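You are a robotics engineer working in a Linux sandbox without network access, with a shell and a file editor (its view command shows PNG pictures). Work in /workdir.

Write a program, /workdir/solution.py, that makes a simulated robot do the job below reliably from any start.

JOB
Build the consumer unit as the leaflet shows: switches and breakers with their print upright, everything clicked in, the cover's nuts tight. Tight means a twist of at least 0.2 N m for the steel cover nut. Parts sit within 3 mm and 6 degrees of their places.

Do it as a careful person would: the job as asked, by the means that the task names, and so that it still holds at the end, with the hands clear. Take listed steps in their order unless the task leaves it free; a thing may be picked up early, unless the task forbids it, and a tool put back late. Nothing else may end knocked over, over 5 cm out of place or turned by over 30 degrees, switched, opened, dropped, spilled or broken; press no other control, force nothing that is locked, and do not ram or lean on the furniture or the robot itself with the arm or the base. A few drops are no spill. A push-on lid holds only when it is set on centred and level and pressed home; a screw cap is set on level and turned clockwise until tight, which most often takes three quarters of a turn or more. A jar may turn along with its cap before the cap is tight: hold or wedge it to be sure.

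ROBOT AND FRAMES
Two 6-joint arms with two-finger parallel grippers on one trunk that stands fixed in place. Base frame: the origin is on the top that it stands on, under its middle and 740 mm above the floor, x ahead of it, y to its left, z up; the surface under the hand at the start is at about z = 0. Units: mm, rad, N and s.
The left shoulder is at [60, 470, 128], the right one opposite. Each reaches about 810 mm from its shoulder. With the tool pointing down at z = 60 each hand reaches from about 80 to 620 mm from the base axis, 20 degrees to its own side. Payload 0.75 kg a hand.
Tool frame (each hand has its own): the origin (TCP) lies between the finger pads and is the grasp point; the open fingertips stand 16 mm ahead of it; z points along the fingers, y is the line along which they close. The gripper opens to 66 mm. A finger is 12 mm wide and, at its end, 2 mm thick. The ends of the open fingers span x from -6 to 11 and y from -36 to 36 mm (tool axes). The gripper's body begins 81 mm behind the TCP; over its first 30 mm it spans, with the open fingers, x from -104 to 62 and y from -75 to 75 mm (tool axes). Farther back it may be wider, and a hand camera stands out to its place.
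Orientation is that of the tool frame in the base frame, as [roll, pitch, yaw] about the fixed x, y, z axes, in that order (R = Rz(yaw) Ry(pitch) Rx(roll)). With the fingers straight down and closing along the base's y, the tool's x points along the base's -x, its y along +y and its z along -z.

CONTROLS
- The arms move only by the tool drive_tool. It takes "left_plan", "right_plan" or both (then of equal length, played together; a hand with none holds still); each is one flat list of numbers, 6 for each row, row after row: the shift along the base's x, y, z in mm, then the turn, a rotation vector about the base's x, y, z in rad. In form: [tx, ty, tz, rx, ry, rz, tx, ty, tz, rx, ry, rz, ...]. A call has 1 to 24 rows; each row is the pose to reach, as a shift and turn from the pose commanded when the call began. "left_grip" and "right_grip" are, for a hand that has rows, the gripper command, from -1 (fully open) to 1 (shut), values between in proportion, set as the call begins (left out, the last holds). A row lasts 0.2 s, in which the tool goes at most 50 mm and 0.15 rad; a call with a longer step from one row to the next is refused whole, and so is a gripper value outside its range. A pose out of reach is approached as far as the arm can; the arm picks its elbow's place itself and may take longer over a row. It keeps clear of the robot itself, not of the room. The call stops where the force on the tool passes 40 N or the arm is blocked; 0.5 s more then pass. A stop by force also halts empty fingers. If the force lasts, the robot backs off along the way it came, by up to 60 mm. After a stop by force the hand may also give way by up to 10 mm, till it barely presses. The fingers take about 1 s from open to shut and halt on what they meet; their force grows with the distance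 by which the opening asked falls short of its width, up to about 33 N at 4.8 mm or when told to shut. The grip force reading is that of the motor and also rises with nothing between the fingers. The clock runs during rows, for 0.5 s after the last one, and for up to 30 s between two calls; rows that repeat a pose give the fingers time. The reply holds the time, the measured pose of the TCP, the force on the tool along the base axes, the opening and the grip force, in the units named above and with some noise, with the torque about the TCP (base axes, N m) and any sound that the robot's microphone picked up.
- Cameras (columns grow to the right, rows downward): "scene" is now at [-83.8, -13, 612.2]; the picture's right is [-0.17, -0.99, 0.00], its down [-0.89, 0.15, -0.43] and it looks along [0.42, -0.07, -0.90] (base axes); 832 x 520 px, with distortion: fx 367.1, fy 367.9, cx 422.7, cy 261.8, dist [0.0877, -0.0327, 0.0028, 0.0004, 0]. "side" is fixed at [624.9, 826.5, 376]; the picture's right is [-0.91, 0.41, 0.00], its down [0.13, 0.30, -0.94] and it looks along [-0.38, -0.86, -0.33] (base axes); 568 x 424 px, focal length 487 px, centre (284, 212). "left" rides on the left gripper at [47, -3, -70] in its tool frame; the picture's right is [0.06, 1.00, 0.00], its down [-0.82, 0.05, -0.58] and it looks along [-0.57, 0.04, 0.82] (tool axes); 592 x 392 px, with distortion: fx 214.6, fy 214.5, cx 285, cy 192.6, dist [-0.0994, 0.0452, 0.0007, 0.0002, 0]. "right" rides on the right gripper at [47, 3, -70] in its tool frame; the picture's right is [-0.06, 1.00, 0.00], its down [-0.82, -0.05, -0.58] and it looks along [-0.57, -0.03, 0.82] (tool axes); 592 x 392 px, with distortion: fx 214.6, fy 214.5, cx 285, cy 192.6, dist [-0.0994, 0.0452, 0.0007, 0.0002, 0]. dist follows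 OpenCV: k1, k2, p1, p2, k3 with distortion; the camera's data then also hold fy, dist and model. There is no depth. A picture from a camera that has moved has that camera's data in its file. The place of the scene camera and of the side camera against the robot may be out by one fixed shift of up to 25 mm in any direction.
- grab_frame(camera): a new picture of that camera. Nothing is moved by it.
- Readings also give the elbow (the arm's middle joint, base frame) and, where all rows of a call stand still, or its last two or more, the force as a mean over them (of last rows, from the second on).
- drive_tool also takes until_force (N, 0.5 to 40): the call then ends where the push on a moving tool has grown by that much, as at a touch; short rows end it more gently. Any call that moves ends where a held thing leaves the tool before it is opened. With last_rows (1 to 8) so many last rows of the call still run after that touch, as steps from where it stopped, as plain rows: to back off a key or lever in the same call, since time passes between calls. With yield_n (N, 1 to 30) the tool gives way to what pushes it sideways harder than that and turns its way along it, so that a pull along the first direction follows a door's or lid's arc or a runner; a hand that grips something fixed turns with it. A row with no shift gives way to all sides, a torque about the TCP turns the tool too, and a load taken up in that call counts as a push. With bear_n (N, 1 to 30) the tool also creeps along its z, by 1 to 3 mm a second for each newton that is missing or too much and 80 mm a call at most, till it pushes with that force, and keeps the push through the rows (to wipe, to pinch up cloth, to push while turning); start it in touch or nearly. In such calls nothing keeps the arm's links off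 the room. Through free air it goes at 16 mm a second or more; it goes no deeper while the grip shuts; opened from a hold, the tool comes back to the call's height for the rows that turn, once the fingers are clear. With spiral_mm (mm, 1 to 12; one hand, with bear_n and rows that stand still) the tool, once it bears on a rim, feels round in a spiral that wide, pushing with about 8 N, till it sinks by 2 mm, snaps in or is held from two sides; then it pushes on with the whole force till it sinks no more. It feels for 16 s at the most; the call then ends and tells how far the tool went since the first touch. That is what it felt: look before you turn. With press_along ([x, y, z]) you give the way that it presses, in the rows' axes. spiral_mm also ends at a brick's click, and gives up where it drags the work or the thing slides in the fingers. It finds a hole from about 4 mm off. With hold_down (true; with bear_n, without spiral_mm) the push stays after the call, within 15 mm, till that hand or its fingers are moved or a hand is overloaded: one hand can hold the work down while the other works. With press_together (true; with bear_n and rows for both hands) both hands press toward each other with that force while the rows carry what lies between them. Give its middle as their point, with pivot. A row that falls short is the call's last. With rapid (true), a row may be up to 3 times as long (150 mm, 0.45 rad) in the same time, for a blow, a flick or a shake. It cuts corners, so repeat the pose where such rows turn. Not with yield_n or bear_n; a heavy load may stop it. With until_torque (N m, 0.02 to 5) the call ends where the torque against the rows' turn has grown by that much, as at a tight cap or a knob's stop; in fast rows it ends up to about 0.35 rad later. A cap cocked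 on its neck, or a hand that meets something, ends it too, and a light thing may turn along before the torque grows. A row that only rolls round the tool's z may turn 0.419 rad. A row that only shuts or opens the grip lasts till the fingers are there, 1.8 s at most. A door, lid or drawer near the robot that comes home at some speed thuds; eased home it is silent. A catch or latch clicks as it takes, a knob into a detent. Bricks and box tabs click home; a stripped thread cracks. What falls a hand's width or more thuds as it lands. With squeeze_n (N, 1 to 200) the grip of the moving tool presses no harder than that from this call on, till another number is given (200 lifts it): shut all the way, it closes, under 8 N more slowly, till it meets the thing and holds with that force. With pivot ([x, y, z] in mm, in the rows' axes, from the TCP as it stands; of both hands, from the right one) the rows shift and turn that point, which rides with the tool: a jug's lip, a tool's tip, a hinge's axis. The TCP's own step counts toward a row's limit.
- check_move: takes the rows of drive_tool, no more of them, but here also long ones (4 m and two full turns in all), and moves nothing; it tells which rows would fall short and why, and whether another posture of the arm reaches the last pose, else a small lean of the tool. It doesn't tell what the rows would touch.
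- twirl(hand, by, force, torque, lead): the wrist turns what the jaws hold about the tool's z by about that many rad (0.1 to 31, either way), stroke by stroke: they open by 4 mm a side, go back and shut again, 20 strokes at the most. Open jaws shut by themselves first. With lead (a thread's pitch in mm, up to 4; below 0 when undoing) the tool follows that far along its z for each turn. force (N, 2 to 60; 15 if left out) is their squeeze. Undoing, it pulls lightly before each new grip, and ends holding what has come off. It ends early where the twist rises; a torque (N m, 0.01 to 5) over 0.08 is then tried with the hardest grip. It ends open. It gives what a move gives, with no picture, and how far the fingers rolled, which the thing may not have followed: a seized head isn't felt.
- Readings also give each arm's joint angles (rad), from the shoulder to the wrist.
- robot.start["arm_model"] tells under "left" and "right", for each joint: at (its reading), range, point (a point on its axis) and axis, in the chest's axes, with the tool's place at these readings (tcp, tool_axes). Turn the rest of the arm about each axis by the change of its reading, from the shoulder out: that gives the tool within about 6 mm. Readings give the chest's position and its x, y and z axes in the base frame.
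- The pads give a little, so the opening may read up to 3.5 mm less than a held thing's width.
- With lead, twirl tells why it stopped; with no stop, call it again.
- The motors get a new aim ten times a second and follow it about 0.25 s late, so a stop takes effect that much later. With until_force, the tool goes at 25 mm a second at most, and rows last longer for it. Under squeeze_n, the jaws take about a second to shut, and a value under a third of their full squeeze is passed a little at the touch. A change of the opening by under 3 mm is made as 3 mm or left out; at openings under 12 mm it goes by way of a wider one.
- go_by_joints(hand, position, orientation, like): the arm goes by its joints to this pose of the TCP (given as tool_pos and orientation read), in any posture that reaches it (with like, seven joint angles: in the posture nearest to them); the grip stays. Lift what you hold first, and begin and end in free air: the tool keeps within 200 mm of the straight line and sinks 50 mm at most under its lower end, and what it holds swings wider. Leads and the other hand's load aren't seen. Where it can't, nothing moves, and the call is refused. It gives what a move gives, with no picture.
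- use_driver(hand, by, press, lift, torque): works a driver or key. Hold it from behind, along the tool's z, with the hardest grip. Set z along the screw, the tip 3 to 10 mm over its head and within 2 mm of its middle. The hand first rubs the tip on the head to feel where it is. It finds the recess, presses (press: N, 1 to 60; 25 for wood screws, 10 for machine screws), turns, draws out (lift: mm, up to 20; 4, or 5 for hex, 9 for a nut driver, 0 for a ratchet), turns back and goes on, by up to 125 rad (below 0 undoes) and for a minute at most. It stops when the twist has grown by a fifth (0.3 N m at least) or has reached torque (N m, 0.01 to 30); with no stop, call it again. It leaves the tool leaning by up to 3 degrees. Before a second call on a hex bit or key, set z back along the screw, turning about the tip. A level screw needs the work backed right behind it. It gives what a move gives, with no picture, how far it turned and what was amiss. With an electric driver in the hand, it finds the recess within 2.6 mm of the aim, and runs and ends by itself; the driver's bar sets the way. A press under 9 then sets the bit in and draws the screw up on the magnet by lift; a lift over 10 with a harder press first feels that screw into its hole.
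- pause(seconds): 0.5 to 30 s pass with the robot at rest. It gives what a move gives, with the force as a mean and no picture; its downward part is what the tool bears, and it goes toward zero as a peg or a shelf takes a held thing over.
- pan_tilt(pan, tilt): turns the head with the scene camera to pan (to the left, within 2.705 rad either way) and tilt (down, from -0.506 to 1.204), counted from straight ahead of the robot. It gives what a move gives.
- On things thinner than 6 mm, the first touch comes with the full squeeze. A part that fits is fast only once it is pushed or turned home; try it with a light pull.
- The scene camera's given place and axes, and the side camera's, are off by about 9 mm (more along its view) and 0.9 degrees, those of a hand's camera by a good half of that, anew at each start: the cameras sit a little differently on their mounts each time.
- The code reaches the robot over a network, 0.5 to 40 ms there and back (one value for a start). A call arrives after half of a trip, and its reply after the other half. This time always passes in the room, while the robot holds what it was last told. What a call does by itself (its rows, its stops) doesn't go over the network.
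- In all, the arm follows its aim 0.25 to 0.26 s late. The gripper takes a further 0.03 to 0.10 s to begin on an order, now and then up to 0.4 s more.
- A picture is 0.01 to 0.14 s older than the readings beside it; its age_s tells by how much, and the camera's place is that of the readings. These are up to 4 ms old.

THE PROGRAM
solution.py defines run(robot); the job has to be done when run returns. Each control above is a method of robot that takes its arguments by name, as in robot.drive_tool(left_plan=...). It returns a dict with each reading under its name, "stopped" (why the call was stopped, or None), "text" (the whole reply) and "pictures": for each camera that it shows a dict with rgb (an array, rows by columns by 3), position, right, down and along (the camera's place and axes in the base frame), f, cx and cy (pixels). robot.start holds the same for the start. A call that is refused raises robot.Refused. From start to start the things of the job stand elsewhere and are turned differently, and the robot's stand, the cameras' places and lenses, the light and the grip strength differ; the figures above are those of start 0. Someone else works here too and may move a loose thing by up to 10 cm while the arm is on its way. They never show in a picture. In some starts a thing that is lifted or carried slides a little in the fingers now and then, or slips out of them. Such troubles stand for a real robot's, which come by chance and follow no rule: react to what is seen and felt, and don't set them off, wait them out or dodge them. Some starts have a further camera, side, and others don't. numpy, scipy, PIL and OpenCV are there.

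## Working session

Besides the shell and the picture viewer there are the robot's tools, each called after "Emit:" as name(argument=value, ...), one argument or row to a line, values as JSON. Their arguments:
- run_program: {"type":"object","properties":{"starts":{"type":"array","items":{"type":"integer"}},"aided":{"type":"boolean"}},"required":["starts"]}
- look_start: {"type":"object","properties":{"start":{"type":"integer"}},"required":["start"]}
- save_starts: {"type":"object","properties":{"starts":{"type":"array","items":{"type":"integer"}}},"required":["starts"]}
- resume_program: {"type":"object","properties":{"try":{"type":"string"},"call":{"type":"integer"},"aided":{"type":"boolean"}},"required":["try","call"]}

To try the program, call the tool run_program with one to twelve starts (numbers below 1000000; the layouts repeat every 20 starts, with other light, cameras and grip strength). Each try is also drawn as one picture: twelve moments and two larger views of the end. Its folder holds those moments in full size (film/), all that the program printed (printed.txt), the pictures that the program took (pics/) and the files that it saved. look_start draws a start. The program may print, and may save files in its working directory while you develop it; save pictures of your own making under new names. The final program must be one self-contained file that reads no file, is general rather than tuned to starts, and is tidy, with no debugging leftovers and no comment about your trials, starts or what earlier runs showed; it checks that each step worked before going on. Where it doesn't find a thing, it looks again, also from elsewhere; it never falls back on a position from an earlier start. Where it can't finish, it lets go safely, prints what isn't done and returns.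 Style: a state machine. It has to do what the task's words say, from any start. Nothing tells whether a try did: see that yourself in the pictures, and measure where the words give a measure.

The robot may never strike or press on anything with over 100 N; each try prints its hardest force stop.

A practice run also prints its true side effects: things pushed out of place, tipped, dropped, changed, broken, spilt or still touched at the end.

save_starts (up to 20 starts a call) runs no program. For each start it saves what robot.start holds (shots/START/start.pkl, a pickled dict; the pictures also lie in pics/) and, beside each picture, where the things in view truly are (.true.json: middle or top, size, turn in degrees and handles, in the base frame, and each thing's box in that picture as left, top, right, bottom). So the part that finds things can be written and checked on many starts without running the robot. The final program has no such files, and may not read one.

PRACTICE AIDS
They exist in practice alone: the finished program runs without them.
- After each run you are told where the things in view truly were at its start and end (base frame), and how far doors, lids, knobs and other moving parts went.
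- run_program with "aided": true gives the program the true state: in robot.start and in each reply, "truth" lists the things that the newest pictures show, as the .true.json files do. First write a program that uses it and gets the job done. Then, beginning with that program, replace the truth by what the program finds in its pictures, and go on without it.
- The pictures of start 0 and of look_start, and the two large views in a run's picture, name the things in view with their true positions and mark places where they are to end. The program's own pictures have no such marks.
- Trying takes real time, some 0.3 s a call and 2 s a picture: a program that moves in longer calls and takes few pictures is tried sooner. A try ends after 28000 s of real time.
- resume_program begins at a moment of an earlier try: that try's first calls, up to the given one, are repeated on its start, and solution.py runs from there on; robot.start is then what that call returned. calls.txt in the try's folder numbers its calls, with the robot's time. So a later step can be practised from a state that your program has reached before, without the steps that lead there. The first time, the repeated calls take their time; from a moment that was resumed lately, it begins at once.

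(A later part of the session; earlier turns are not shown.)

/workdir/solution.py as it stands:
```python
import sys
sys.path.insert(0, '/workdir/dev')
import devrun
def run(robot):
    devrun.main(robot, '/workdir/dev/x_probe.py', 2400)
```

```bash
cd /workdir; cat src/h_plan.py src/i_arm.py
```

```text
# ---------------------------------------------------------------- planning the grips

# Corners of the hand that come nearest to the ground, and where the hands meet to pass a part over.
HAND_CORNERS = np.vstack([corners for corners, _ in HAND_BODY])
MEETING_POINTS = np.array([(290, 0, 170), (230, 0, 200), (330, 0, 230)])
Move = collections.namedtuple('Move', 'action arm grip station taker', defaults=[None])


def strain(side, tools, ground):
    """What poses of the tool cost the arm, with no regard to things in the way; infinite if it can't take them."""
    cost = np.full(tools.shape[:-2], np.inf)
    lowest = (tools[..., 2, :3] @ HAND_CORNERS.T).min(-1) + tools[..., 2, 3]
    likely = (tools[..., 2, 2] < 0.1) & (lowest > ground + 8)
    q = joints_for(side, tools[likely])
    tilt, room = np.arccos(np.clip(-tools[likely][:, 2, 2], -1, 1)), leeway(q)
    cost[likely] = np.where(room > 0, 1 + 0.5 * tilt ** 2 + 5 * np.maximum(0, 1.1 - q[:, 2]) ** 2
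                            + 8 * np.maximum(0, 0.25 - room) ** 2, np.inf)
    return cost


def reach_in(kind, tool):
    """How far the fingertips of a grip reach past the part's nearest edge between them."""
    points = apply(inverse(tool), kind.beads)
    return TIP[2] - points[np.abs(points[:, 0] - TIP[0]) < 16, 2].min()


def free_spots(scene, room, kind):
    """Flat and roomy spots, to the left, in the middle and to the right, where a part can be set down."""
    spots = np.mgrid[130:420:15, -360:361:15].reshape(2, -1).T
    around = turns(np.arange(12) * pi / 6, 2)[:, :2, 0] * (0.85 * kind.shape.radius + 6)
    spots = spots[np.ptp(scene.ground(spots[:, None] + around), axis=1) == 0]
    beads = np.pad(spots, ((0, 0), (0, 1)), constant_values=20)[:, None] + 0.0
    gaps = Room(lambda points: -np.inf, room.obstacles).clearance(beads, np.array([kind.shape.radius + 25]))
    spots, gaps = spots[gaps > -15], gaps[gaps > -15]
    return [spots[(norm(spots - aim, axis=1) - 2.5 * gaps).argmin()]
            for aim in ((210, 0), (250, 190), (250, -190)) if len(spots)]


class Planner:
    """Finds the cheapest chain of picks, set-downs and hand-overs that brings a part to its seat.

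    Its graph joins holds (an arm with a grip) to the poses at which they can take or leave the part,
    and these to places, which gather the poses that look the same. Edges are checked for collisions
    only once they lie on the cheapest path.
    """

    def __init__(self, scene, arms, thing, seat):
        self.arms, self.kind, self.room = arms, thing.kind, Room.of(scene, thing)
        kind, holder = thing.kind, next((arm for arm in arms if arm.held is thing), None)
        self.grips = list(kind.grips) + ([holder.actual_grip()] if holder else [])
        places = [scene.base.pose @ seat, self.levelled(thing)]
        places += [kind.resting(R, spot, scene.ground(spot)) for spot in free_spots(scene, self.room, kind)
                   for R in kind.stances[~kind.rare]]
        self.poses = (np.array(places)[:, None] @ kind.same).reshape(-1, 4, 4)
        self.place = np.repeat(np.arange(len(places)), len(kind.same))
        self.holds = list(itertools.product(arms, self.grips))

        cost = self.strains(self.poses, scene.ground(self.poses[:, :3, 3]))
        cost[:, self.place == 0] += np.array([grip.seating for _, grip in self.holds])[:, None]
        usable = np.array([not holder or grip is not self.grips[-1] or arm is holder for arm, grip in self.holds])
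        cost[~usable] = np.inf
        if holder:
            self.start = arms.index(holder) * len(self.grips) + len(self.grips) - 1
            cost[:, self.place == 1] = np.inf
        else:
            self.start = len(self.holds) + len(self.poses) + 1
        hold, at = np.nonzero(np.isfinite(cost))
        weight = cost[hold, at]
        for i in np.flatnonzero((self.place[at] == 1) | (hold == self.start)):
            arm, grip = self.holds[hold[i]]
            weight[i] += 0.1 * norm(joints_for(arm.side, self.poses[at[i]] @ grip.tool) - arm.q)
        edges = [(hold, len(self.holds) + at, weight), (len(self.holds) + np.arange(len(self.poses)),
                 len(self.holds) + len(self.poses) + self.place, np.full(len(self.poses), 0.01))]
        if kind in BARS:
            edges.append(self.hand_overs(usable))
        rows, columns, weights = map(np.concatenate, zip(*edges))
        self.graph = csr_matrix((weights, (rows, columns)), shape=(len(self.holds) + len(self.poses) + len(places),) * 2)
        self.checked = {}

    @staticmethod
    def levelled(thing):
        """A thing's pose; a round one is turned about its axis till its y is level."""
        T = thing.pose
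        return T @ pose(rot_z(math.atan2(T[2, 1], T[2, 0]))) if thing.kind.round else T

    def strains(self, poses, ground):
        tools = poses @ np.array([grip.tool for grip in self.grips])[:, None]
        return np.vstack([strain(arm.side, tools, ground) for arm in self.arms])

    def hand_overs(self, usable):
        """The edges between holds of the two arms that can meet in the air, each at an own part of the bar."""
        self.meetings = np.array([pose(R, MEETING_POINTS[i % 3]) @ same for i, R in enumerate(
            Rotation.random(450, np.random.default_rng(3)).as_matrix()) for same in self.kind.same[:1]])
        self.meeting_cost = self.strains(self.meetings, 70)
        self.meeting_cost[~usable] = np.inf
        left, right = np.split(self.meeting_cost, 2)
        along = np.array([apply(grip.tool, TIP)[0] for grip in self.grips])
        cost = np.where(np.abs(along[:, None] - along) > 20, (left[:, None] + right).min(2), np.inf)
        a, b = np.nonzero(np.isfinite(cost))
        return a, b + len(self.grips), cost[a, b] + 0.5

    def check(self, a, b):
        """The stations that an edge stands for, and what they add to its cost."""
        arm, grip = self.holds[a]
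        if b >= len(self.holds):
            at = b - len(self.holds)
            station = Station(self.room, arm.side, self.kind, self.poses[at], grip, 1.0 if self.place[at] else -1.0)
            return {a: station}, station.cost
        for i in np.argsort(self.meeting_cost[a] + self.meeting_cost[b])[:3]:
            stations = {}
            for own, other in ((a, b), (b, a)):
                (arm, grip), (partner, its_grip) = self.holds[own], self.holds[other]
                posture = Posture(partner.side, joints_for(partner.side, self.meetings[i] @ its_grip.tool))
                stations[own] = Station(self.room.with_arm(posture, its_grip.width), arm.side, self.kind,
                                        self.meetings[i], grip, 4.0, lifts=False)
            if np.isfinite(cost := stations[a].cost + stations[b].cost):
                return stations, cost
        return None, np.inf

    def chain(self):
        """The nodes of the cheapest path that is free of collisions, or None."""
        goal = len(self.holds) + len(self.poses)
        for _ in range(400):
            cost, before = dijkstra(self.graph, directed=False, indices=goal, return_predecessors=True)
            if cost[self.start] > 100:
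                return None
            nodes = [self.start]
            while nodes[-1] != goal:
                nodes.append(before[nodes[-1]])
            self.cost = cost[self.start]
            fresh = [edge for edge in map(tuple, map(sorted, itertools.pairwise(nodes)))
                     if edge[0] < len(self.holds) and edge not in self.checked]
            if not fresh:
                return nodes
            for edge in fresh:
                self.checked[edge], extra = self.check(*edge)
                self.graph[edge] += min(extra, 1000)
                if np.isinf(extra):
                    break
            else:
                if len(self.checked) > 40:
                    return nodes
        return None

    def next_move(self):
        nodes = self.chain()
        if nodes is None:
            return None
        if self.start >= len(self.holds):
            hold, action = nodes[2], 'pick'
            return Move(action, *self.holds[hold], self.checked[hold, nodes[1]][hold])
        stations = self.checked[tuple(sorted(nodes[:2]))]
        if nodes[1] < len(self.holds):
            return Move('hand_over', *self.holds[self.start], stations[self.start],
                        Move('pick', *self.holds[nodes[1]], stations[nodes[1]]))
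        action = 'set_down' if self.place[nodes[1] - len(self.holds)] else 'seat'
        return Move(action, *self.holds[self.start], stations[self.start])


# ---------------------------------------------------------------- driving the arms

STIFFNESS = np.array([43, 265, 227, 78, 37, 10.4])
RUB, RUB_PER_LOAD = np.array([4.5, 3.5, 2.5, 5, 3.7, 6.7]) / 1000, np.array([0, 1.5, 2.2, 0, 0, 0]) / 1000
AIM_NOISE = 0.0025
WOBBLE = spread(1.2, 0.35)
SUBSETS = np.array(list(itertools.product((0, 1), repeat=6)))


class Setback(Exception):
    """Something did not go as it should."""


class Lag:
    """How far an arm's joints trail their aims, by their load and by friction; learnt as they move."""

    def __init__(self):
        self.gains = np.tile([0.0, 1.0, 1.0], (6, 1))
        self.doubt = np.tile(np.diag([0.002, 0.2, 0.3]) ** 2, (6, 1, 1))

    @staticmethod
    def terms(loads, way):
        return np.column_stack([np.ones(6), -0.75 * loads / STIFFNESS, (RUB + RUB_PER_LOAD * np.abs(loads)) * way])

    def at(self, loads, way):
        return (self.terms(loads, way) * self.gains).sum(1)

    def learn(self, loads, way, lag):
        terms, surprise = self.terms(loads, way), np.clip(lag - self.at(loads, way), -0.01, 0.01)
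        for j in np.flatnonzero(np.abs(way) > 0.9):
            self.doubt[j] += np.diag([0.0003, 0.005, 0.02]) ** 2
            across = self.doubt[j] @ terms[j]
            gain = across / (terms[j] @ across + AIM_NOISE ** 2)
            self.gains[j] += gain * surprise[j]
            self.doubt[j] -= np.outer(gain, across)


class Arm:
    """An arm with its gripper and camera. Its joint angles q are those that give the tool's true pose."""

    def __init__(self, rig, side):
        belief, start = rig.scene.belief, rig.robot.start
        self.rig, self.side, self.lag = rig, side, Lag()
        self.held = self.grip = self.commanded = None
        self.linkage = Linkage(belief, side)
        self.wobble = Frame(belief, np.eye(4), WOBBLE, self.linkage)
        self.tool = Frame(belief, np.eye(4), spread(1.2, 0.35), self.wobble)
        self.read(start)
        mount = inverse(self.reading) @ camera_pose(start['pictures'][side])
        into = lever(np.zeros(3), mount[:3, :3])
        self.camera = Camera(belief, side, mount, into @ spread((5, 5, 9), 0.5) @ into.T, self.tool)
        self.home = joints_for(side, pose(pointing(0), SHOULDERS[side] * (5, 1, 1.8)))

    @property
    def q(self):
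        return joints_for(self.side, self.tool.pose)

    def read(self, reply):
        self.opening, self.force = reply[f'{self.side}_gripper_width'], np.array(reply[f'{self.side}_force'])
        self.reading = pose(Rotation.from_euler('xyz', reply[f'{self.side}_orientation']).as_matrix(),
                            reply[f'{self.side}_tool_pos'])
        q = joints_for(self.side, self.reading)
        moved = norm(q - self.linkage.q)
        self.linkage.read(q)
        if moved > 0.005:
            kept = math.exp(-moved / 2)
            self.wobble.local = blend(np.eye(4), self.wobble.local, kept)
            self.wobble.belief.fade(self.wobble, kept, WOBBLE * (1 - kept ** 2) + spread(0.15, 0.05))

    def beads(self):
        hand = hand_beads(round(self.opening))
        return np.vstack([hand, carried(self.held.kind, self.held.local)]) if self.held else hand

    def shapes(self):
        posture = self.linkage.posture
        return [(HAND_SHAPE, self.tool.pose), (fingers(self.opening), self.tool.pose),
                (FOREARM_SHAPE, pose(posture.forearm, posture.elbow))]

    def actual_grip(self):
        """The grip as the part truly sits in the fingers; it won't do for seating if the part has slid far."""
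        tool = inverse(self.held.local)
        slid = norm(apply(tool, TIP) - apply(self.grip.tool, TIP)) > 9 or tool[2, 2] > -0.62
        return Grip(tool, self.grip.width, np.inf if slid else self.grip.seating)

    def send(self, poses, **options):
        """Commands the tool's readings through poses, a row each, and tells why it stopped short if it did."""
        rows, last = [], self.commanded
        for T in poses:
            step = difference(T, last)
            count = math.ceil(max(norm(step[:3]) / 49, norm(step[3:]) / 0.145, 0.5))
            rows, last = rows + [nudged(last, step * (i + 1) / count) for i in range(count)], T
        while rows:
            plan = [difference(T, self.commanded) for T in rows[:24]]
            plan = list(itertools.takewhile(lambda row: norm(row[3:]) < 2.3, plan))
            reply = self.rig.call('drive_tool', **{f'{self.side}_plan': np.ravel(plan).tolist()}, **options)
            if reply['stopped']:
                self.commanded = self.reading
                return reply['stopped']
            self.commanded, rows = rows[len(plan) - 1], rows[len(plan):]
        return None

    def drive(self, readings, ways, free=True):
        """Drives the joints through readings, aiming past them by their lag."""
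        aims = [q + self.lag.at(Posture(self.side, q).loads(), way) for q, way in zip(readings, ways)]
        if stopped := self.send(Posture(self.side, aims + aims[-1:]).tool):
            raise Setback(f'the {self.side} arm stopped: {stopped}')
        if free:
            self.lag.learn(self.linkage.loads, ways[-1], aims[-1] - self.linkage.q)

    def readings_for(self, tools):
        q = joints_for(self.side, tools @ inverse(self.wobble.local @ self.tool.local))
        return q - [self.linkage.offsets(Posture(self.side, row).loads()) for row in q]

    def jump(self, q):
        """Goes straight to joint readings, which also settles what the arm was last told."""
        T, sign = Posture(self.side, q).tool, -np.sign(SHOULDERS[self.side][1])
        self.rig.call('go_by_joints', hand=self.side, position=T[:3, 3].tolist(),
                      orientation=Rotation.from_matrix(T[:3, :3]).as_euler('xyz').tolist(),
                      like=np.insert(q * (sign, 1, 1, sign, 1, sign), 2, 0).tolist())
        self.commanded = T

    def follow(self, path, pace, free=True):
        """Follows joint angles at a pace in mm a row, given for each of them, easing in and out."""
        lengths = norm(np.diff(path, axis=0) * levers(self.side, path), axis=1)
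        steps = np.array([difference(B, A) for A, B in itertools.pairwise(Posture(self.side, path).tool)])
        time = np.append(0, np.cumsum(1e-6 + np.max([lengths / np.broadcast_to(pace, len(path))[1:],
                                                     norm(steps[:, :3], axis=1) / 43, norm(steps[:, 3:], axis=1) / 0.13], 0)))
        shares = np.cumsum([0.5] + [1] * max(0, math.ceil(time[-1] - 1.12)) + [0.5, 0.12])
        rows = np.column_stack([np.interp(shares / shares[-1] * time[-1], time, q) for q in path.T])
        readings = self.readings_for(Posture(self.side, rows).tool)
        steps = np.diff([self.linkage.q, *readings], axis=0)
        steps[-1] += steps[-2]
        self.drive(readings, np.clip(steps / 0.002, -1, 1), free)

    def glide(self, goals, pace=12, free=True):
        """Moves the tool along straight lines to one pose after another."""
        line = [self.tool.pose]
        for goal in goals:
            line += [blend(line[-1], goal, share) for share in np.linspace(0, 1, 9)[1:]]
        path = joints_for(self.side, np.array(line))
        if leeway(path).min() < -0.15:
            raise Setback(f'the {self.side} arm can not go there')
        self.follow(path, pace, free)

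    def align(self, frame, goal, tolerance, tries=6):
        """Nudges a frame that rides on the tool to a pose, by the fewest joints that will do."""
        weights = lever(np.zeros(3), goal[:3, :3].T) / tolerance[:, None]
        for _ in range(tries):
            error = weights @ difference(goal, frame.pose)
            if np.abs(error).max() < 1:
                break
            slopes = weights @ self.linkage.posture.jacobian(frame.pose[:3, 3]) * SUBSETS[1:, None]
            steps = np.linalg.solve(slopes.transpose(0, 2, 1) @ slopes + 100 * np.eye(6), (error @ slopes)[..., None])
            left = ((error - (slopes @ steps)[..., 0]) ** 2).sum(1) + (slopes ** 2).sum((1, 2)) * AIM_NOISE ** 2 / 2
            step = steps[left.argmin(), :, 0]
            self.drive([self.linkage.q + step], [np.sign(step)])
        return np.abs(weights @ difference(goal, frame.pose)).max()

    def lower(self, frame, goal):
        """Lowers a frame that rides on the tool to a pose till it rests on something, and tells how far short it is."""
        above = difference(frame.pose, goal)[2]
        for height in np.linspace(above, 0, math.ceil(above / 7) + 1)[1:]:
            self.glide([shifted(goal, height * UP) @ inverse(frame.local)], 4, False)
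            if (above := difference(frame.pose, goal)[2]) > height + 3.5:
                break
        return above

    def bear(self, readings, point, force):
        """Aims the joints, at the readings where they stand, so that they push with a force at a point."""
        torques = force @ self.linkage.posture.jacobian(point)[:3] / 1000
        aims = readings + torques / STIFFNESS + self.lag.at(self.linkage.loads, 0.5 * np.tanh(torques / 0.3))
        return self.send([blend(self.commanded, Posture(self.side, aims).tool, share) for share in (0.5, 1, 1)])

    def jaws(self, opening):
        self.send([self.commanded], **{f'{self.side}_grip': 1 - 2 * min(opening, OPEN) / OPEN})


class Rig:
    """The robot's controls, with what they tell kept up to date."""

    def __init__(self, robot, scene):
        self.robot, self.scene, self.heard = robot, scene, []
        self.arms = [Arm(self, side) for side in SHOULDERS]
        self.head = Camera(scene.belief, 'scene', np.eye(4), spread(16, 1))

    def call(self, control, **arguments):
        try:
            reply = getattr(self.robot, control)(**arguments)
        except self.robot.Refused as refusal:
            raise Setback(f'{control} was refused: {refusal}')
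        for arm in self.arms:
            arm.read(reply)
        self.heard += [line for line in reply['text'].splitlines() if line.startswith('heard:')]
        return reply

    def other(self, arm):
        return self.arms[arm is self.arms[0]]

    def room(self, arm, without=None):
        """What an arm has to keep clear of."""
        other = self.other(arm)
        return Room.of(self.scene, without or arm.held).with_arm(Posture(other.side, other.q), other.opening)

    def travel(self, arm, goal):
        """Takes an arm to joint angles by a way that keeps clear, after the other arm has made room."""
        other = self.other(arm)
        if not other.held and goal is not arm.home and norm(other.q - other.home) > 0.2:
            self.travel(other, other.home)
        room, beads = self.room(arm), arm.beads()
        corners = route(room, arm.side, arm.q, goal, beads)
        if corners is None:
            raise Setback(f'the {arm.side} arm finds no clear way')
        path = sampled(arm.side, corners, 14)
        arm.follow(path, np.clip(2 * room.clearance(*beads_at(arm.side, path, beads)) - 5, 12, 55))

    def aim_at(self, point, distance, arms):
        """Points the handiest of these arms at a point, from a distance, and returns it."""
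        tools = np.array([pose(R, point - R @ (-0.2 * distance, 0, distance)) for R in (
            pointing(facing, lean) for facing in np.arange(12) * pi / 6 for lean in (0, 0.3, 0.6, 0.9))])
        options = []
        for arm in arms:
            q = joints_for(arm.side, tools)
            costs = strain(arm.side, tools, 0) + 0.15 * norm(q - arm.q, axis=1)
            options += [(cost, arm, goal) for cost, goal in zip(costs, q) if np.isfinite(cost)]
        for _, arm, goal in sorted(options, key=lambda option: option[0]):
            if Room.of(self.scene, arm.held).clearance(*beads_at(arm.side, goal[None], arm.beads()))[0] > 22:
                self.travel(arm, goal)
                if arm.opening < OPEN - 3 and not arm.held:
                    arm.jaws(OPEN)
                return arm
        if distance > 300:
            raise Setback('no hand can look there')
        return self.aim_at(point, distance + 40, arms)

    def shoot(self, camera):
        return self.robot.grab_frame(camera=camera.name)['pictures'][camera.name]

    def overview(self, pan, tilt):
        """A view from the head, turned that way."""
        self.call('pan_tilt', pan=pan, tilt=tilt)
        shot, robot = self.shoot(self.head), [shape for arm in self.arms for shape in arm.shapes()]
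        self.head.put(camera_pose(shot), spread(16, 1))
        view = View(self.scene, self.head, shot, robot)
        self.head.balance(view.picture.colours(view.over_table()))
        return View(self.scene, self.head, shot, robot)

    def look(self, arm, calibrate=False):
        """A view from a hand; to calibrate is to find its fingers and its colour cast in it first."""
        shot, robot = self.shoot(arm.camera), self.other(arm).shapes()
        view = View(self.scene, arm.camera, shot, robot)
        if calibrate:
            fit = find_fingers(view.picture, arm.opening, inverse(arm.camera.local))
            if fit.match > 0.6:
                view.take(arm.tool, fit)
            arm.camera.balance(view.picture.colours(view.over_table()))
            view = View(self.scene, arm.camera, shot, robot)
        into = inverse(arm.camera.local)
        view.picture.blank_out(view.picture.covered([apply(into, c) for c, _ in finger_solids(arm.opening)], 3))
        return view
```

```bash
cd /workdir; cat src/j_job.py; cat dev/hooks.py dev/devrun.py dev/ckpt.py
```

```text
# ---------------------------------------------------------------- the job

SWEEP = [(x, y) for y in (0, 250, -250, 420, -420) for x in (400, 230, 540)]
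HEAD_AIMS = ((0.0, 1.0), (0.35, 0.95), (-0.35, 0.95))
PRESSES = (18, 25, 30, 34)


class Job:
    """The state machine: each state is a method that does one thing and returns the next state."""

    def __init__(self, robot):
        self.scene = Scene()
        self.rig = Rig(robot, self.scene)
        self.steps, self.thing, self.move = list(STEPS), None, None
        self.spent = collections.Counter()

    def run(self):
        state = self.prepare
        while state:
            self.spent[state.__name__] += 1
            if self.spent[state.__name__] > 12:
                state = self.finish
            try:
                state = state()
            except Setback as setback:
                print(f'Setback: {setback}')
                state = self.recover

    @property
    def seat_pose(self):
        return self.scene.base.pose @ self.steps[0][1]

    # Finding things

    def prepare(self):
        """Clears the head's view, and finds the mat, the base and the parts in it."""
        scene = self.scene
        for arm in self.rig.arms:
            arm.jump(arm.home)
        view = self.rig.overview(*HEAD_AIMS[(self.spent['prepare'] - 1) % len(HEAD_AIMS)])
        if not scene.bench and (sighting := view.find_bench()):
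            scene.bench = view.adopt(sighting)
        if scene.bench:
            view.take_stock(TABLE.mean(0), 620, False)
        return self.calibrate if scene.base else self.prepare

    def calibrate(self):
        """Lets each hand find its fingers and the base, which ties the cameras and the arms together."""
        for arm in self.rig.arms:
            for distance in (190, 150, 220):
                self.rig.aim_at(self.scene.base.middle - 30 * UP, distance, [arm])
                if self.rig.look(arm, calibrate=True).track(self.scene.base, 0.8):
                    break
            else:
                raise Setback(f'the {arm.side} hand does not see the base')
        return self.choose

    def choose(self):
        """Picks the part for the next step, leaving its like to the last seat of that kind."""
        if not self.steps:
            return self.finish
        kind, scene = self.steps[0][0], self.scene
        family = next(family for family in FAMILIES if kind in family)
        things = [thing for thing in scene.loose() if thing.kind is kind] or [
            thing for thing in scene.loose() if thing.kind in family and not thing.inspected and scene.missing(thing.kind) < 0]
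        if not things:
            return self.search
        last = scene.base.pose @ [seat for other, seat in self.steps if other is kind][-1]
        self.thing = min(things, key=lambda thing: thing.middle @ (last - self.seat_pose)[:3, 3])
        return self.inspect

    def search(self):
        """Looks for a missing part: from the head, or with the hands all over the table, in turn."""
        kind, scene, rig = self.steps[0][0], self.scene, self.rig
        if self.spent['search'] % 2:
            for arm in rig.arms:
                rig.travel(arm, arm.home)
            rig.overview(*HEAD_AIMS[self.spent['search'] // 2 % len(HEAD_AIMS)]).take_stock(TABLE.mean(0), 620, True)
            return self.choose
        for spot in SWEEP:
            view = rig.look(rig.aim_at(np.append(spot, 0), 170, rig.arms))
            view.take_stock(np.array(spot), 170, True)
            if any(thing.kind is kind for thing in scene.loose()):
                break
        return self.choose

    def inspect(self):
        """Has a close look at the part and at what stands round it."""
        thing, scene = self.thing, self.scene
        view = self.rig.look(self.rig.aim_at(thing.middle, 90 + 0.5 * thing.kind.shape.radius, self.rig.arms))
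        if not view.find_again(thing, 20):
            scene.things.remove(thing)
            view.take_stock(thing.middle, 130, True)
            return self.choose
        for other in [scene.base, *scene.loose()]:
            if other is not thing and norm(other.middle - thing.middle) < 70 + other.kind.shape.radius:
                view.track(other)
        thing.inspected = True
        return self.plan if thing.kind is self.steps[0][0] else self.choose

    # Moving a part

    def plan(self):
        self.move = Planner(self.scene, self.rig.arms, self.thing, self.steps[0][1]).next_move()
        if not self.move:
            raise Setback(f'no way was found to move the {self.thing.kind.name}')
        return getattr(self, self.move.action)

    def pick(self):
        move, thing, rig = self.move, self.thing, self.rig
        tool = inverse(thing.pose) @ move.station.tool
        rig.travel(move.arm, move.station.empty.path[-1])
        if not rig.look(move.arm).track(thing):
            return self.inspect
        station = Station(rig.room(move.arm, thing), move.arm.side, thing.kind,
                          thing.pose @ tool @ inverse(move.grip.tool), move.grip, 0.0)
        if np.isinf(station.cost):
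            return self.plan
        self.grasp(move.arm, move.grip, station)
        move.arm.follow(np.vstack([move.arm.q, station.laden.path[1:]]), 12)
        self.watch(move.arm)
        return self.plan

    def grasp(self, arm, grip, station):
        """Brings the open fingers round the part, under the camera's eye, and shuts them."""
        thing, tool = self.thing, inverse(self.thing.pose) @ station.tool
        arm.jaws(station.opening)
        for short in (reach_in(thing.kind, tool) + 4, 3):
            arm.glide([thing.pose @ shifted(tool, -short * tool[:3, 2])])
            if not self.rig.look(arm).track(thing):
                raise Setback(f'the {thing.kind.name} is not where it was')
            if short > 3:
                arm.align(arm.tool, thing.pose @ shifted(tool, -short * tool[:3, 2]), sizes((2.5, 1.5, 4), 2.5), 3)
        arm.align(arm.tool, thing.pose @ tool, sizes((1.0, 1.2, 1.3), 1.5))
        arm.jaws(0)
        if not -4.5 < arm.opening - grip.width < 3:
            raise Setback(f'the fingers shut to {arm.opening} mm on the {thing.kind.name}')
        held = inverse(arm.tool.pose) @ thing.pose
        centred = rot_between(held[:3, :3] @ tool[:3, 1], Y)
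        held = pose(centred) @ shifted(held, -Y * apply(held, tool[:3, 3])[1])
        if thing.parent:
            self.rig.other(arm).held = None
        thing.put(held, spread((1.5, 0.5, 1.5), (1.5, 4, 1.5)), arm.tool)
        arm.held, arm.grip = thing, grip

    def watch(self, arm, things=()):
        """Checks that the part is still in the fingers, measures how it sits there, and tracks other things."""
        thing, view = arm.held, self.rig.look(arm)
        thing.loosen(spread((0.5, 0.1, 0.5), (0.3, 1.5, 0.3)))
        if not view.track(thing):
            thing.loosen(spread((5, 0.5, 5), (3, 15, 3)))
            if not view.track(thing) and arm.opening < arm.grip.width - 4.5:
                raise Setback(f'the {thing.kind.name} has left the fingers')
        return [view.track(other) for other in things]

    def let_go(self, arm, gap):
        """Opens the fingers and draws them off the part."""
        thing, width = self.thing, arm.grip.width
        arm.jaws(width + gap)
        arm.held = None
        way = Exit(self.rig.room(arm, thing), arm.side, thing.kind, thing.pose, arm.tool.pose, arm.opening, False)
        if way.path is None:
            arm.glide([shifted(arm.tool.pose, -40 * arm.tool.pose[:3, 2])])
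        else:
            arm.follow(way.path, 12)

    def set_down(self):
        arm, thing, at = self.move.arm, self.thing, self.move.station.at
        self.rig.travel(arm, self.move.station.laden.path[-1])
        self.watch(arm)
        arm.glide([shifted(at, 6 * UP) @ inverse(thing.local)])
        arm.align(thing, shifted(at, 6 * UP), sizes((5, 5, 3), (1.5, 1.5, 180)), 3)
        arm.glide([shifted(at, -2 * UP) @ inverse(thing.local)], 4, False)
        thing.put(*self.scene.laid(thing.kind, at[:3, :3], thing.middle, 3, 4))
        self.let_go(arm, self.move.station.opening - arm.grip.width)
        return self.plan if self.rig.look(arm).track(thing) else self.inspect

    def hand_over(self):
        giver, (_, taker, grip, station, _), thing, rig = self.move.arm, self.move.taker, self.thing, self.rig
        rig.travel(giver, joints_for(giver.side, self.move.station.tool))
        self.watch(giver)
        station = Station(rig.room(taker, thing), taker.side, thing.kind, thing.pose, grip, 1.0, lifts=False)
        if np.isinf(station.cost):
            return self.plan
        rig.travel(taker, station.empty.path[-1])
        if not rig.look(taker).track(thing):
            raise Setback(f'the {taker.side} hand does not see the {thing.kind.name}')
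        self.grasp(taker, grip, Station(rig.room(taker, thing), taker.side, thing.kind, thing.pose, grip, 1.0, lifts=False))
        self.let_go(giver, 12)
        self.watch(taker)
        return self.plan

    # Building it in

    def seat(self):
        """Lowers the part into its seat, lining it up just above what guides it in."""
        arm, thing, base = self.move.arm, self.thing, self.scene.base
        kind, seat = thing.kind, inverse(base.pose) @ self.move.station.at
        aside, above = 6 * X * (kind in MODULES), (kind.entry + 3) * UP

        def over(offset):
            return base.pose @ shifted(seat, offset)

        self.rig.travel(arm, self.move.station.laden.path[-1])
        self.find_seat(arm)
        height = (inverse(base.pose) @ thing.pose - seat)[2, 3]
        arm.glide([over(aside + up) @ inverse(thing.local) for up in (max(height - 10, above[2] + 8) * UP, above + 3 * UP)])
        for _ in range(3):
            for _ in range(3):
                self.find_seat(arm)
                before = arm.linkage.q
                arm.align(thing, over(above), kind.tolerance)
                if norm(arm.linkage.q - before) < 0.02:
                    break
            height = arm.lower(thing, over(-UP)) - 1
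            if kind is NUT and height < kind.entry - 1:
                return self.tighten
            if height < kind.proud + 2:
                return self.press
            arm.glide([over(above) @ inverse(thing.local)], 5)
        raise Setback(f'the {kind.name} does not go into its seat')

    def find_seat(self, arm):
        base = self.scene.base
        seated = [thing for thing in self.scene.things if thing.parent is base]
        base.loosen(spread((0.3, 0.3, 0), (0, 0, 0.1)))
        if not any(self.watch(arm, [base, *seated[-1:]])):
            raise Setback('the base is not where it was')

    def press(self):
        arm, thing, heard = self.move.arm, self.thing, len(self.rig.heard)
        for force in PRESSES:
            arm.bear(arm.linkage.q, thing.middle, -force * UP)
            if len(self.rig.heard) > heard:
                break
        arm.bear(arm.linkage.q, thing.middle, -2 * UP)
        return self.release

    def tighten(self):
        return self.release

    def release(self):
        thing, base = self.thing, self.scene.base
        thing.put(inverse(base.pose) @ self.move.station.at, spread(2, 3), base)
        self.let_go(self.move.arm, 10)
        return self.check

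    def check(self):
        thing, base = self.thing, self.scene.base
        view = self.rig.look(self.move.arm)
        base.loosen(spread((1, 1, 0), (0, 0, 0.4)))
        view.track(base)
        view.track(thing)
        self.steps.pop(0)
        self.spent.clear()
        return self.choose

    def recover(self):
        return None

    def finish(self):
        for arm in self.rig.arms:
            self.rig.travel(arm, arm.home)
        return None


def run(robot):
    Job(robot).run()
"""logging hooks, exec'd in the src namespace (ROBOT = recording robot)"""
import time as _time, pickle as _pickle
np.set_printoptions(suppress=True,precision=1,linewidth=200,floatmode='fixed')
KEY={'base':BASE,'cover':COVER,'grommet':GROMMET,'busbar':BUSBAR,'earth':EARTH_BAR,'neutral':NEUTRAL_BAR,'main':MAIN_SWITCH,'trip':TRIP_SWITCH,'yellow b':YELLOW,'blue b':BLUE,'green b':GREEN,'blanking':BLANK}
def kind_of(t): return next((k for a,k in KEY.items() if a in t['name']),None)
def fs(d): return '[%.1f %.1f %.1f|%.1f %.1f %.1f]'%(*d[:3],*np.degrees(d[3:]))
def true_of(thing):
    c=[t for t in ROBOT.truth or [] if kind_of(t) is thing.kind]
    return min(c,key=lambda t:norm(thing.middle-t['centre'])) if c else None
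def vs_truth(thing):
    t=true_of(thing)
    return '' if t is None else 'err%s tilt %.0f/%.0f'%(thing.middle-t['centre'],np.degrees(np.arccos(np.clip(thing.pose[2,2],-1,1))),t['tilt'])
def wrap(cls,name):
    old=getattr(cls,name)
    def deco(f):
        @functools.wraps(old)
        def new(*a,**k): return f(old,*a,**k)
        setattr(cls,name,new)
    return deco
for _n in [n for n in vars(Job) if n in 'prepare calibrate choose search inspect plan pick set_down hand_over seat press push tighten release check recover finish relocate clear undo'.split()]:
    @wrap(Job,_n)
    def _(old,self):
        if 'ON_STATE' in globals(): ON_STATE(self,old.__name__)
        c=_time.process_time(); print('== %s  #%d t%.0f'%(old.__name__,ROBOT.n,ROBOT.t),self.thing.kind.name if self.thing and old.__name__!='choose' else '')
        try: return old(self)
        finally:
            if old.__name__=='plan' and self.move:
                m=self.move; print('   ->',m.action,m.arm.side,'grip z',m.grip.tool[:3,2],'w',m.grip.width,'tilt %.0f'%np.degrees(np.arccos(-m.station.tool[2,2])),'at',m.station.tool[:3,3],'tight %.1f'%m.station.empty.tightest,'q',np.degrees(joints_for(m.arm.side,m.station.tool)).round())
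            if _time.process_time()-c>3: print('   cpu %.1f'%(_time.process_time()-c))
@wrap(View,'sight')
def _(old,self,thing,*a,**k):
    s=old(self,thing,*a,**k); keep(self,s); return s
SIGHTS=[]; KEEP=1
def keep(view,s):
    s.n=ROBOT.n; SIGHTS.append(s); del SIGHTS[:-KEEP]
    if KEEP>1:
        import copy; s.picture=copy.copy(view.picture); s.picture.maps={}
@wrap(View,'track')
def _(old,self,thing,*a,**k):
    before=inverse(self.camera.pose)@thing.pose; ok=old(self,thing,*a,**k); s=SIGHTS[-1]; d=difference(inverse(self.camera.pose)@thing.pose,before); R=before[:3,:3].T
    print('   %s #%d %s m%.2f c%.2f n%.0f'%('track' if ok else 'LOST ',ROBOT.n,thing.kind.name[:8],s.fit.match,s.surface.match,s.fit.support),fs(np.r_[R@d[:3],R@d[3:]]),vs_truth(thing)); return ok
@wrap(View,'adopt')
def _(old,self,s,*a,**k):
    th=old(self,s,*a,**k); keep(self,s)
    print('   adopt #%d %s m%.2f c%.2f n%.0f'%(ROBOT.n,s.kind.name,s.fit.match,s.surface.match,s.fit.support),th.middle,vs_truth(th)); return th
@wrap(Arm,'align')
def _(old,self,frame,goal,*a,**k):
    n=ROBOT.n; R=lever(np.zeros(3),goal[:3,:3].T); d=R@difference(frame.pose,goal); r=old(self,frame,goal,*a,**k)
    print('   align',fs(d),'->',fs(R@difference(frame.pose,goal)),'%d nudges'%(ROBOT.n-n)); return r
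@wrap(Arm,'bear')
def _(old,self,*a,**k):
    p=self.tool.pose[:3,3].copy(); r=old(self,*a,**k); print('   bear',a[-1],'read',self.force,'|%.0f|'%norm(self.force),'moved',self.tool.pose[:3,3]-p,r or ''); return r
@wrap(Arm,'jaws')
def _(old,self,w,*a,**k):
    r=old(self,w,*a,**k)
    if w==0: print('   shut',self.opening)
    return r
@wrap(Rig,'call')
def _(old,self,control,**k):
    n=len(self.heard); r=old(self,control,**k)
    if r['stopped'] or len(self.heard)>n: print('   !! #%d'%ROBOT.n,control,r['stopped'] or '',self.heard[n:])
    return r
def dump_scene(scene,name='scene.pkl'):
    _pickle.dump([(t.kind.name,t.pose) for t in scene.things],open(name,'wb'))
_ff=find_fingers
def find_fingers(picture,opening,guess):
    f=_ff(picture,opening,guess); print('   fingers m%.2f'%f.match,fs(difference(f.pose,guess))); return f
@wrap(Arm,'lower')
def _(old,self,frame,goal,*a,**k):
    r=old(self,frame,goal,*a,**k); R=lever(np.zeros(3),goal[:3,:3].T); print('   lower',fs(R@difference(frame.pose,goal)),'read',self.force); return r
def in_base(thing):
    t=true_of(thing); b=[t for t in ROBOT.truth or [] if kind_of(t) is BASE]
    if not t or not b: return ''
    W=pose(rot_z(radians(b[0]['yaw'])),(*b[0]['centre'][:2],9)); return 'TRUE in base %s tilt %s yaw %s base %s %s'%(apply(inverse(W),t['centre'])-thing.kind.shape.middle,t['tilt'],t['yaw'],b[0]['centre'],b[0]['yaw'])
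"""dev wrapper: runs the src with logging; solution.py is a stub while developing"""
import os,sys,time,pickle,traceback,re
os.environ['OMP_NUM_THREADS']=os.environ['OPENBLAS_NUM_THREADS']='1'
sys.path.insert(0,'/workdir/dev')
import mk,watch
class Rec:
    def __init__(s,robot,f):
        s._r=robot; s.Refused=robot.Refused; s.start=robot.start; s.f=f; s.n=0; s.last=robot.start; s.truth=robot.start.get('truth'); s.t=robot.start.get('t',0); s.dump('start',{},robot.start)
    def dump(s,name,args,reply):
        if s.f is None: return
        r=dict(reply); r['pictures']={c:{k:v for k,v in p.items() if k!='rgb'} for c,p in reply.get('pictures',{}).items()}
        pickle.dump((name,args,r),s.f); s.f.flush()
    def __getattr__(s,name):
        def call(**a):
            try: r=getattr(s._r,name)(**a)
            except s.Refused as e:
                s.dump(name,a,{'refused':str(e)}); raise
            s.n+=1; s.dump(name,a,r); s.truth=r.get('truth') or s.truth
            if 't' in r: s.last=r; s.t=r['t']
            return r
        return call
def main(robot,script,seconds=4000):
    watch.watchdog(seconds); real=sys.stdout; sys.stdout=open('out.txt','w',buffering=1); t=time.process_time()
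    ns={'START':int(re.search(r'start(\d+)',os.getcwd()).group(1))}
    try:
        open('src.py','w').write(mk.source()); exec(compile(mk.source(),'src.py','exec'),ns)
        ns['ROBOT']=Rec(robot,open('replies.pkl','wb'))
        for f in ('/workdir/dev/hooks.py',script):
            open('dev_'+os.path.basename(f),'w').write(open(f).read()); exec(compile(open(f).read(),f,'exec'),ns)
        ns['experiment'](ns['ROBOT'])
    except Exception: traceback.print_exc(file=sys.stdout)
    finally:
        print('END cpu %.0f'%(time.process_time()-t)); sys.stdout.flush(); sys.stdout=real
"""python3 dev/ckpt.py RUN CALL [STATE]: replays RUN with its own src to the state that begins at CALL -> tmp/ckpt_<start>.pkl ; load(ns,robot) restores it"""
import sys,pickle; sys.path.insert(0,'/workdir/dev')
def names(ns):
    d={('cls',k):v for k,v in ns.items() if isinstance(v,type) and getattr(v,'__module__','') in ('builtins','__main__',None,'') and k[0].isupper() and k not in ('Rotation','ConvexHull')}
    d.update({('cls',k):ns[k] for k in ('Grip','Move') if k in ns})
    d.update({('kind',k.name):k for f in ns['FAMILIES']+((ns['BENCH'],),) for k in f}); return d
def dump(ns,job,state,path):
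    ids={id(v):k for k,v in names(ns).items()}; ids[id(job.rig.robot)]=('robot',)
    for k in [k for k,v in vars(job).items() if callable(v)]: delattr(job,k)
    class P(pickle.Pickler):
        def persistent_id(s,o): return ids.get(id(o))
    with open(path,'wb') as f: P(f).dump((job,state))
def load(ns,robot,path=None):
    d=names(ns); d[('robot',)]=robot
    class U(pickle.Unpickler):
        def persistent_load(s,k): return d[tuple(k)]
    return U(open(path or '/workdir/tmp/ckpt_%d.pkl'%ns['START'],'rb')).load()
if __name__=='__main__':
    from replay import *
    run,n=sys.argv[1],int(sys.argv[2]); want=sys.argv[3:]
    def pre(ns):
        def on_state(job,name):
            if ns['ROBOT'].n==n and (not want or name in want):
                dump(ns,job,name,'/workdir/tmp/ckpt_%d.pkl'%ns['START']); print('saved',name,n); raise Done()
        ns['ON_STATE']=on_state
    replay(run,n+1,keep=1,old=True,pre=pre,loose=False,quiet=10**6)
```

```bash
cd /workdir; ls tmp/*.png pics start0/pics; cat tmp/leaf.py | head -30
```

```text
tmp/a.png
tmp/b.png
tmp/m0.png
tmp/m1.png
tmp/m2.png
tmp/m3.png

pics:

start0/pics:
000_left.json
000_left.png
000_right.json
000_right.png
000_scene.json
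000_scene.png
000_side.json
000_side.png
import pickle,json,numpy as np,cv2
out=[]
for n in range(20):
    s=pickle.load(open(f'shots/{n}/start.pkl','rb'))
    t=[t for t in json.load(open(f'shots/{n}/pics/000_scene.true.json'))['things'] if 'base' in t['name']][0]
    best=None
    for c in ('scene','right'):
        p=s['pictures'][c]
        R=np.array([p['right'],p['down'],p['along']])
        # plane of leaflet approx
        u,v=np.meshgrid(np.linspace(30,-230,260),np.linspace(150,-10,160))
        P=np.stack([t['centre'][0]+150+v*0.5,t['centre'][1]+u,9+v*0.87],-1)
        q=(P-p['position'])@R.T
        K=np.array([[p['f'],0,p['cx']],[0,p['fy'],p['cy']],[0,0,1]])
        uv,_=cv2.projectPoints(q.reshape(-1,3),np.zeros(3),np.zeros(3),K,p['dist'])
        uv=uv.reshape(160,260,2).astype(np.float32)
        out.append(cv2.remap(p['rgb'],uv[...,0],uv[...,1],cv2.INTER_CUBIC))
    if n<20: print(n,[ (c,round(p['f']),p['rgb'].shape[:2]) for c,p in s['pictures'].items()], s['pictures']['scene']['position'], s['head pan, tilt'])
im=np.vstack([np.hstack(out[i:i+6]) if len(out[i:i+6])==6 else np.hstack(out[i:]+[out[0]*0]*(6-len(out[i:]))) for i in range(0,40,6)])
cv2.imwrite('tmp/a.png',im[...,::-1])
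```

```bash
cd /workdir; grep -n -B2 -A28 "== seat" runs/013_start3/out.txt | head -120; grep -l busbar runs/013_*/out.txt
```

```text
41-== plan  #23 t39 busbar
42-   -> seat right grip z [-0.0  0.0 -1.0] w 12 tilt 1 at [379.2 -75.6  35.5] tight 5.2 q [ 51.0  36.0  73.0   0.0  72.0 -38.0]
43:== seat  #23 t39 busbar
44-   track #25 busbar m0.92 c0.81 n265 [0.1 -0.0 -0.4|0.1 -0.8 0.1] err[-0.4  1.2 -2.4] tilt 1/1
45-   track #25 base m0.91 c0.94 n449 [-0.2 -0.9 -1.1|-0.4 -0.2 -0.2] err[ 2.2  0.6 -0.5] tilt 0/0
46-   track #27 busbar m0.87 c0.84 n246 [0.0 0.0 -0.0|0.2 0.4 -0.1] err[ 0.3  1.3 -0.7] tilt 0/1
47-   track #27 base m0.92 c0.90 n466 [-0.2 -1.6 -0.2|0.4 0.2 0.1] err[ 1.0 -0.2 -0.5] tilt 0/0
48-   align [-1.7 -2.1 3.1|0.7 0.5 -0.1] -> [-0.2 -0.1 -0.2|1.2 -0.1 -0.0] 1 nudges
49-   track #29 busbar m0.84 c0.83 n236 [-0.1 0.1 0.2|0.4 0.2 -0.0] err[ 1.0 -0.2 -0.3] tilt 2/1
50-   track #29 base m0.92 c0.78 n472 [0.3 0.1 -0.2|0.0 0.0 -0.0] err[ 1.0 -0.5 -0.5] tilt 0/0
51-   align [0.0 0.0 0.2|1.6 0.1 -0.0] -> [0.1 -0.6 0.3|1.3 0.1 0.1] 6 nudges
52-   lower [0.3 0.2 1.3|-0.2 -0.2 0.1] read [-0.2  0.9  2.6]
53-== press  #37 t56 busbar
54-   bear [ -0.0  -0.0 -18.0] read [ 4.7  6.1 16.5] |18| moved [ 0.1  0.2 -1.0] 
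55-   bear [ -0.0  -0.0 -25.0] read [ 0.7  0.8 23.2] |23| moved [-0.1  0.0 -0.1] 
56-   bear [ -0.0  -0.0 -30.0] read [ 5.7  9.3 29.4] |31| moved [ 0.0  0.0 -0.1] 
57-   bear [ -0.0  -0.0 -34.0] read [ 6.4  9.1 35.4] |37| moved [-0.0  0.0 -0.0] 
58-   bear [-0.0 -0.0 -2.0] read [1.1 1.5 2.1] |3| moved [ 0.0 -0.2  0.3] 
59-== release  #42 t62 busbar
60-== check  #44 t65 busbar
61-   track #45 base m0.90 c0.90 n457 [-0.1 0.3 0.3|-0.2 -0.0 0.1] err[ 1.4 -0.3 -0.5] tilt 0/0
62-   track #45 busbar m0.82 c0.92 n175 [-0.2 1.0 -1.9|-0.4 -1.2 -0.1] err[ 1.2  0.3 -1.5] tilt 1/0
63-   seated [0.1 -0.6 -1.8|0.4 1.2 0.0] TRUE in base [ 15.7 -41.7   4.0] tilt 0 yaw 89.0 base [419.0, -64.0, 52.0] -91.0
64-== choose  #45 t65 
65-== inspect  #45 t65 earth bar
66-   adopt #48 earth bar m0.93 c0.91 n108 [231.3  75.7  14.1] err[ 1.3  2.7 -0.9] tilt 87/90
67-   track #48 neutral  m0.74 c0.81 n198 [0.2 -4.0 -1.0|3.2 1.1 9.1] err[ 0.8 -0.6 -1.7] tilt 84/85
68-   track #48 nut m0.76 c0.78 n43 [-0.6 0.7 0.2|0.4 0.1 3.1] 
69-== plan  #48 t69 earth bar
70-   -> pick left grip z [-0.3 -1.0  0.0] w 25 tilt 18 at [198.4  82.5  27.0] tight 9.9 q [-78.0  18.0 109.0  22.0  50.0 104.0]
71-== pick  #48 t69 earth bar
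runs/013_start0/out.txt
runs/013_start12/out.txt
runs/013_start17/out.txt
runs/013_start19/out.txt
runs/013_start3/out.txt
runs/013_start6/out.txt
runs/013_start8/out.txt
```

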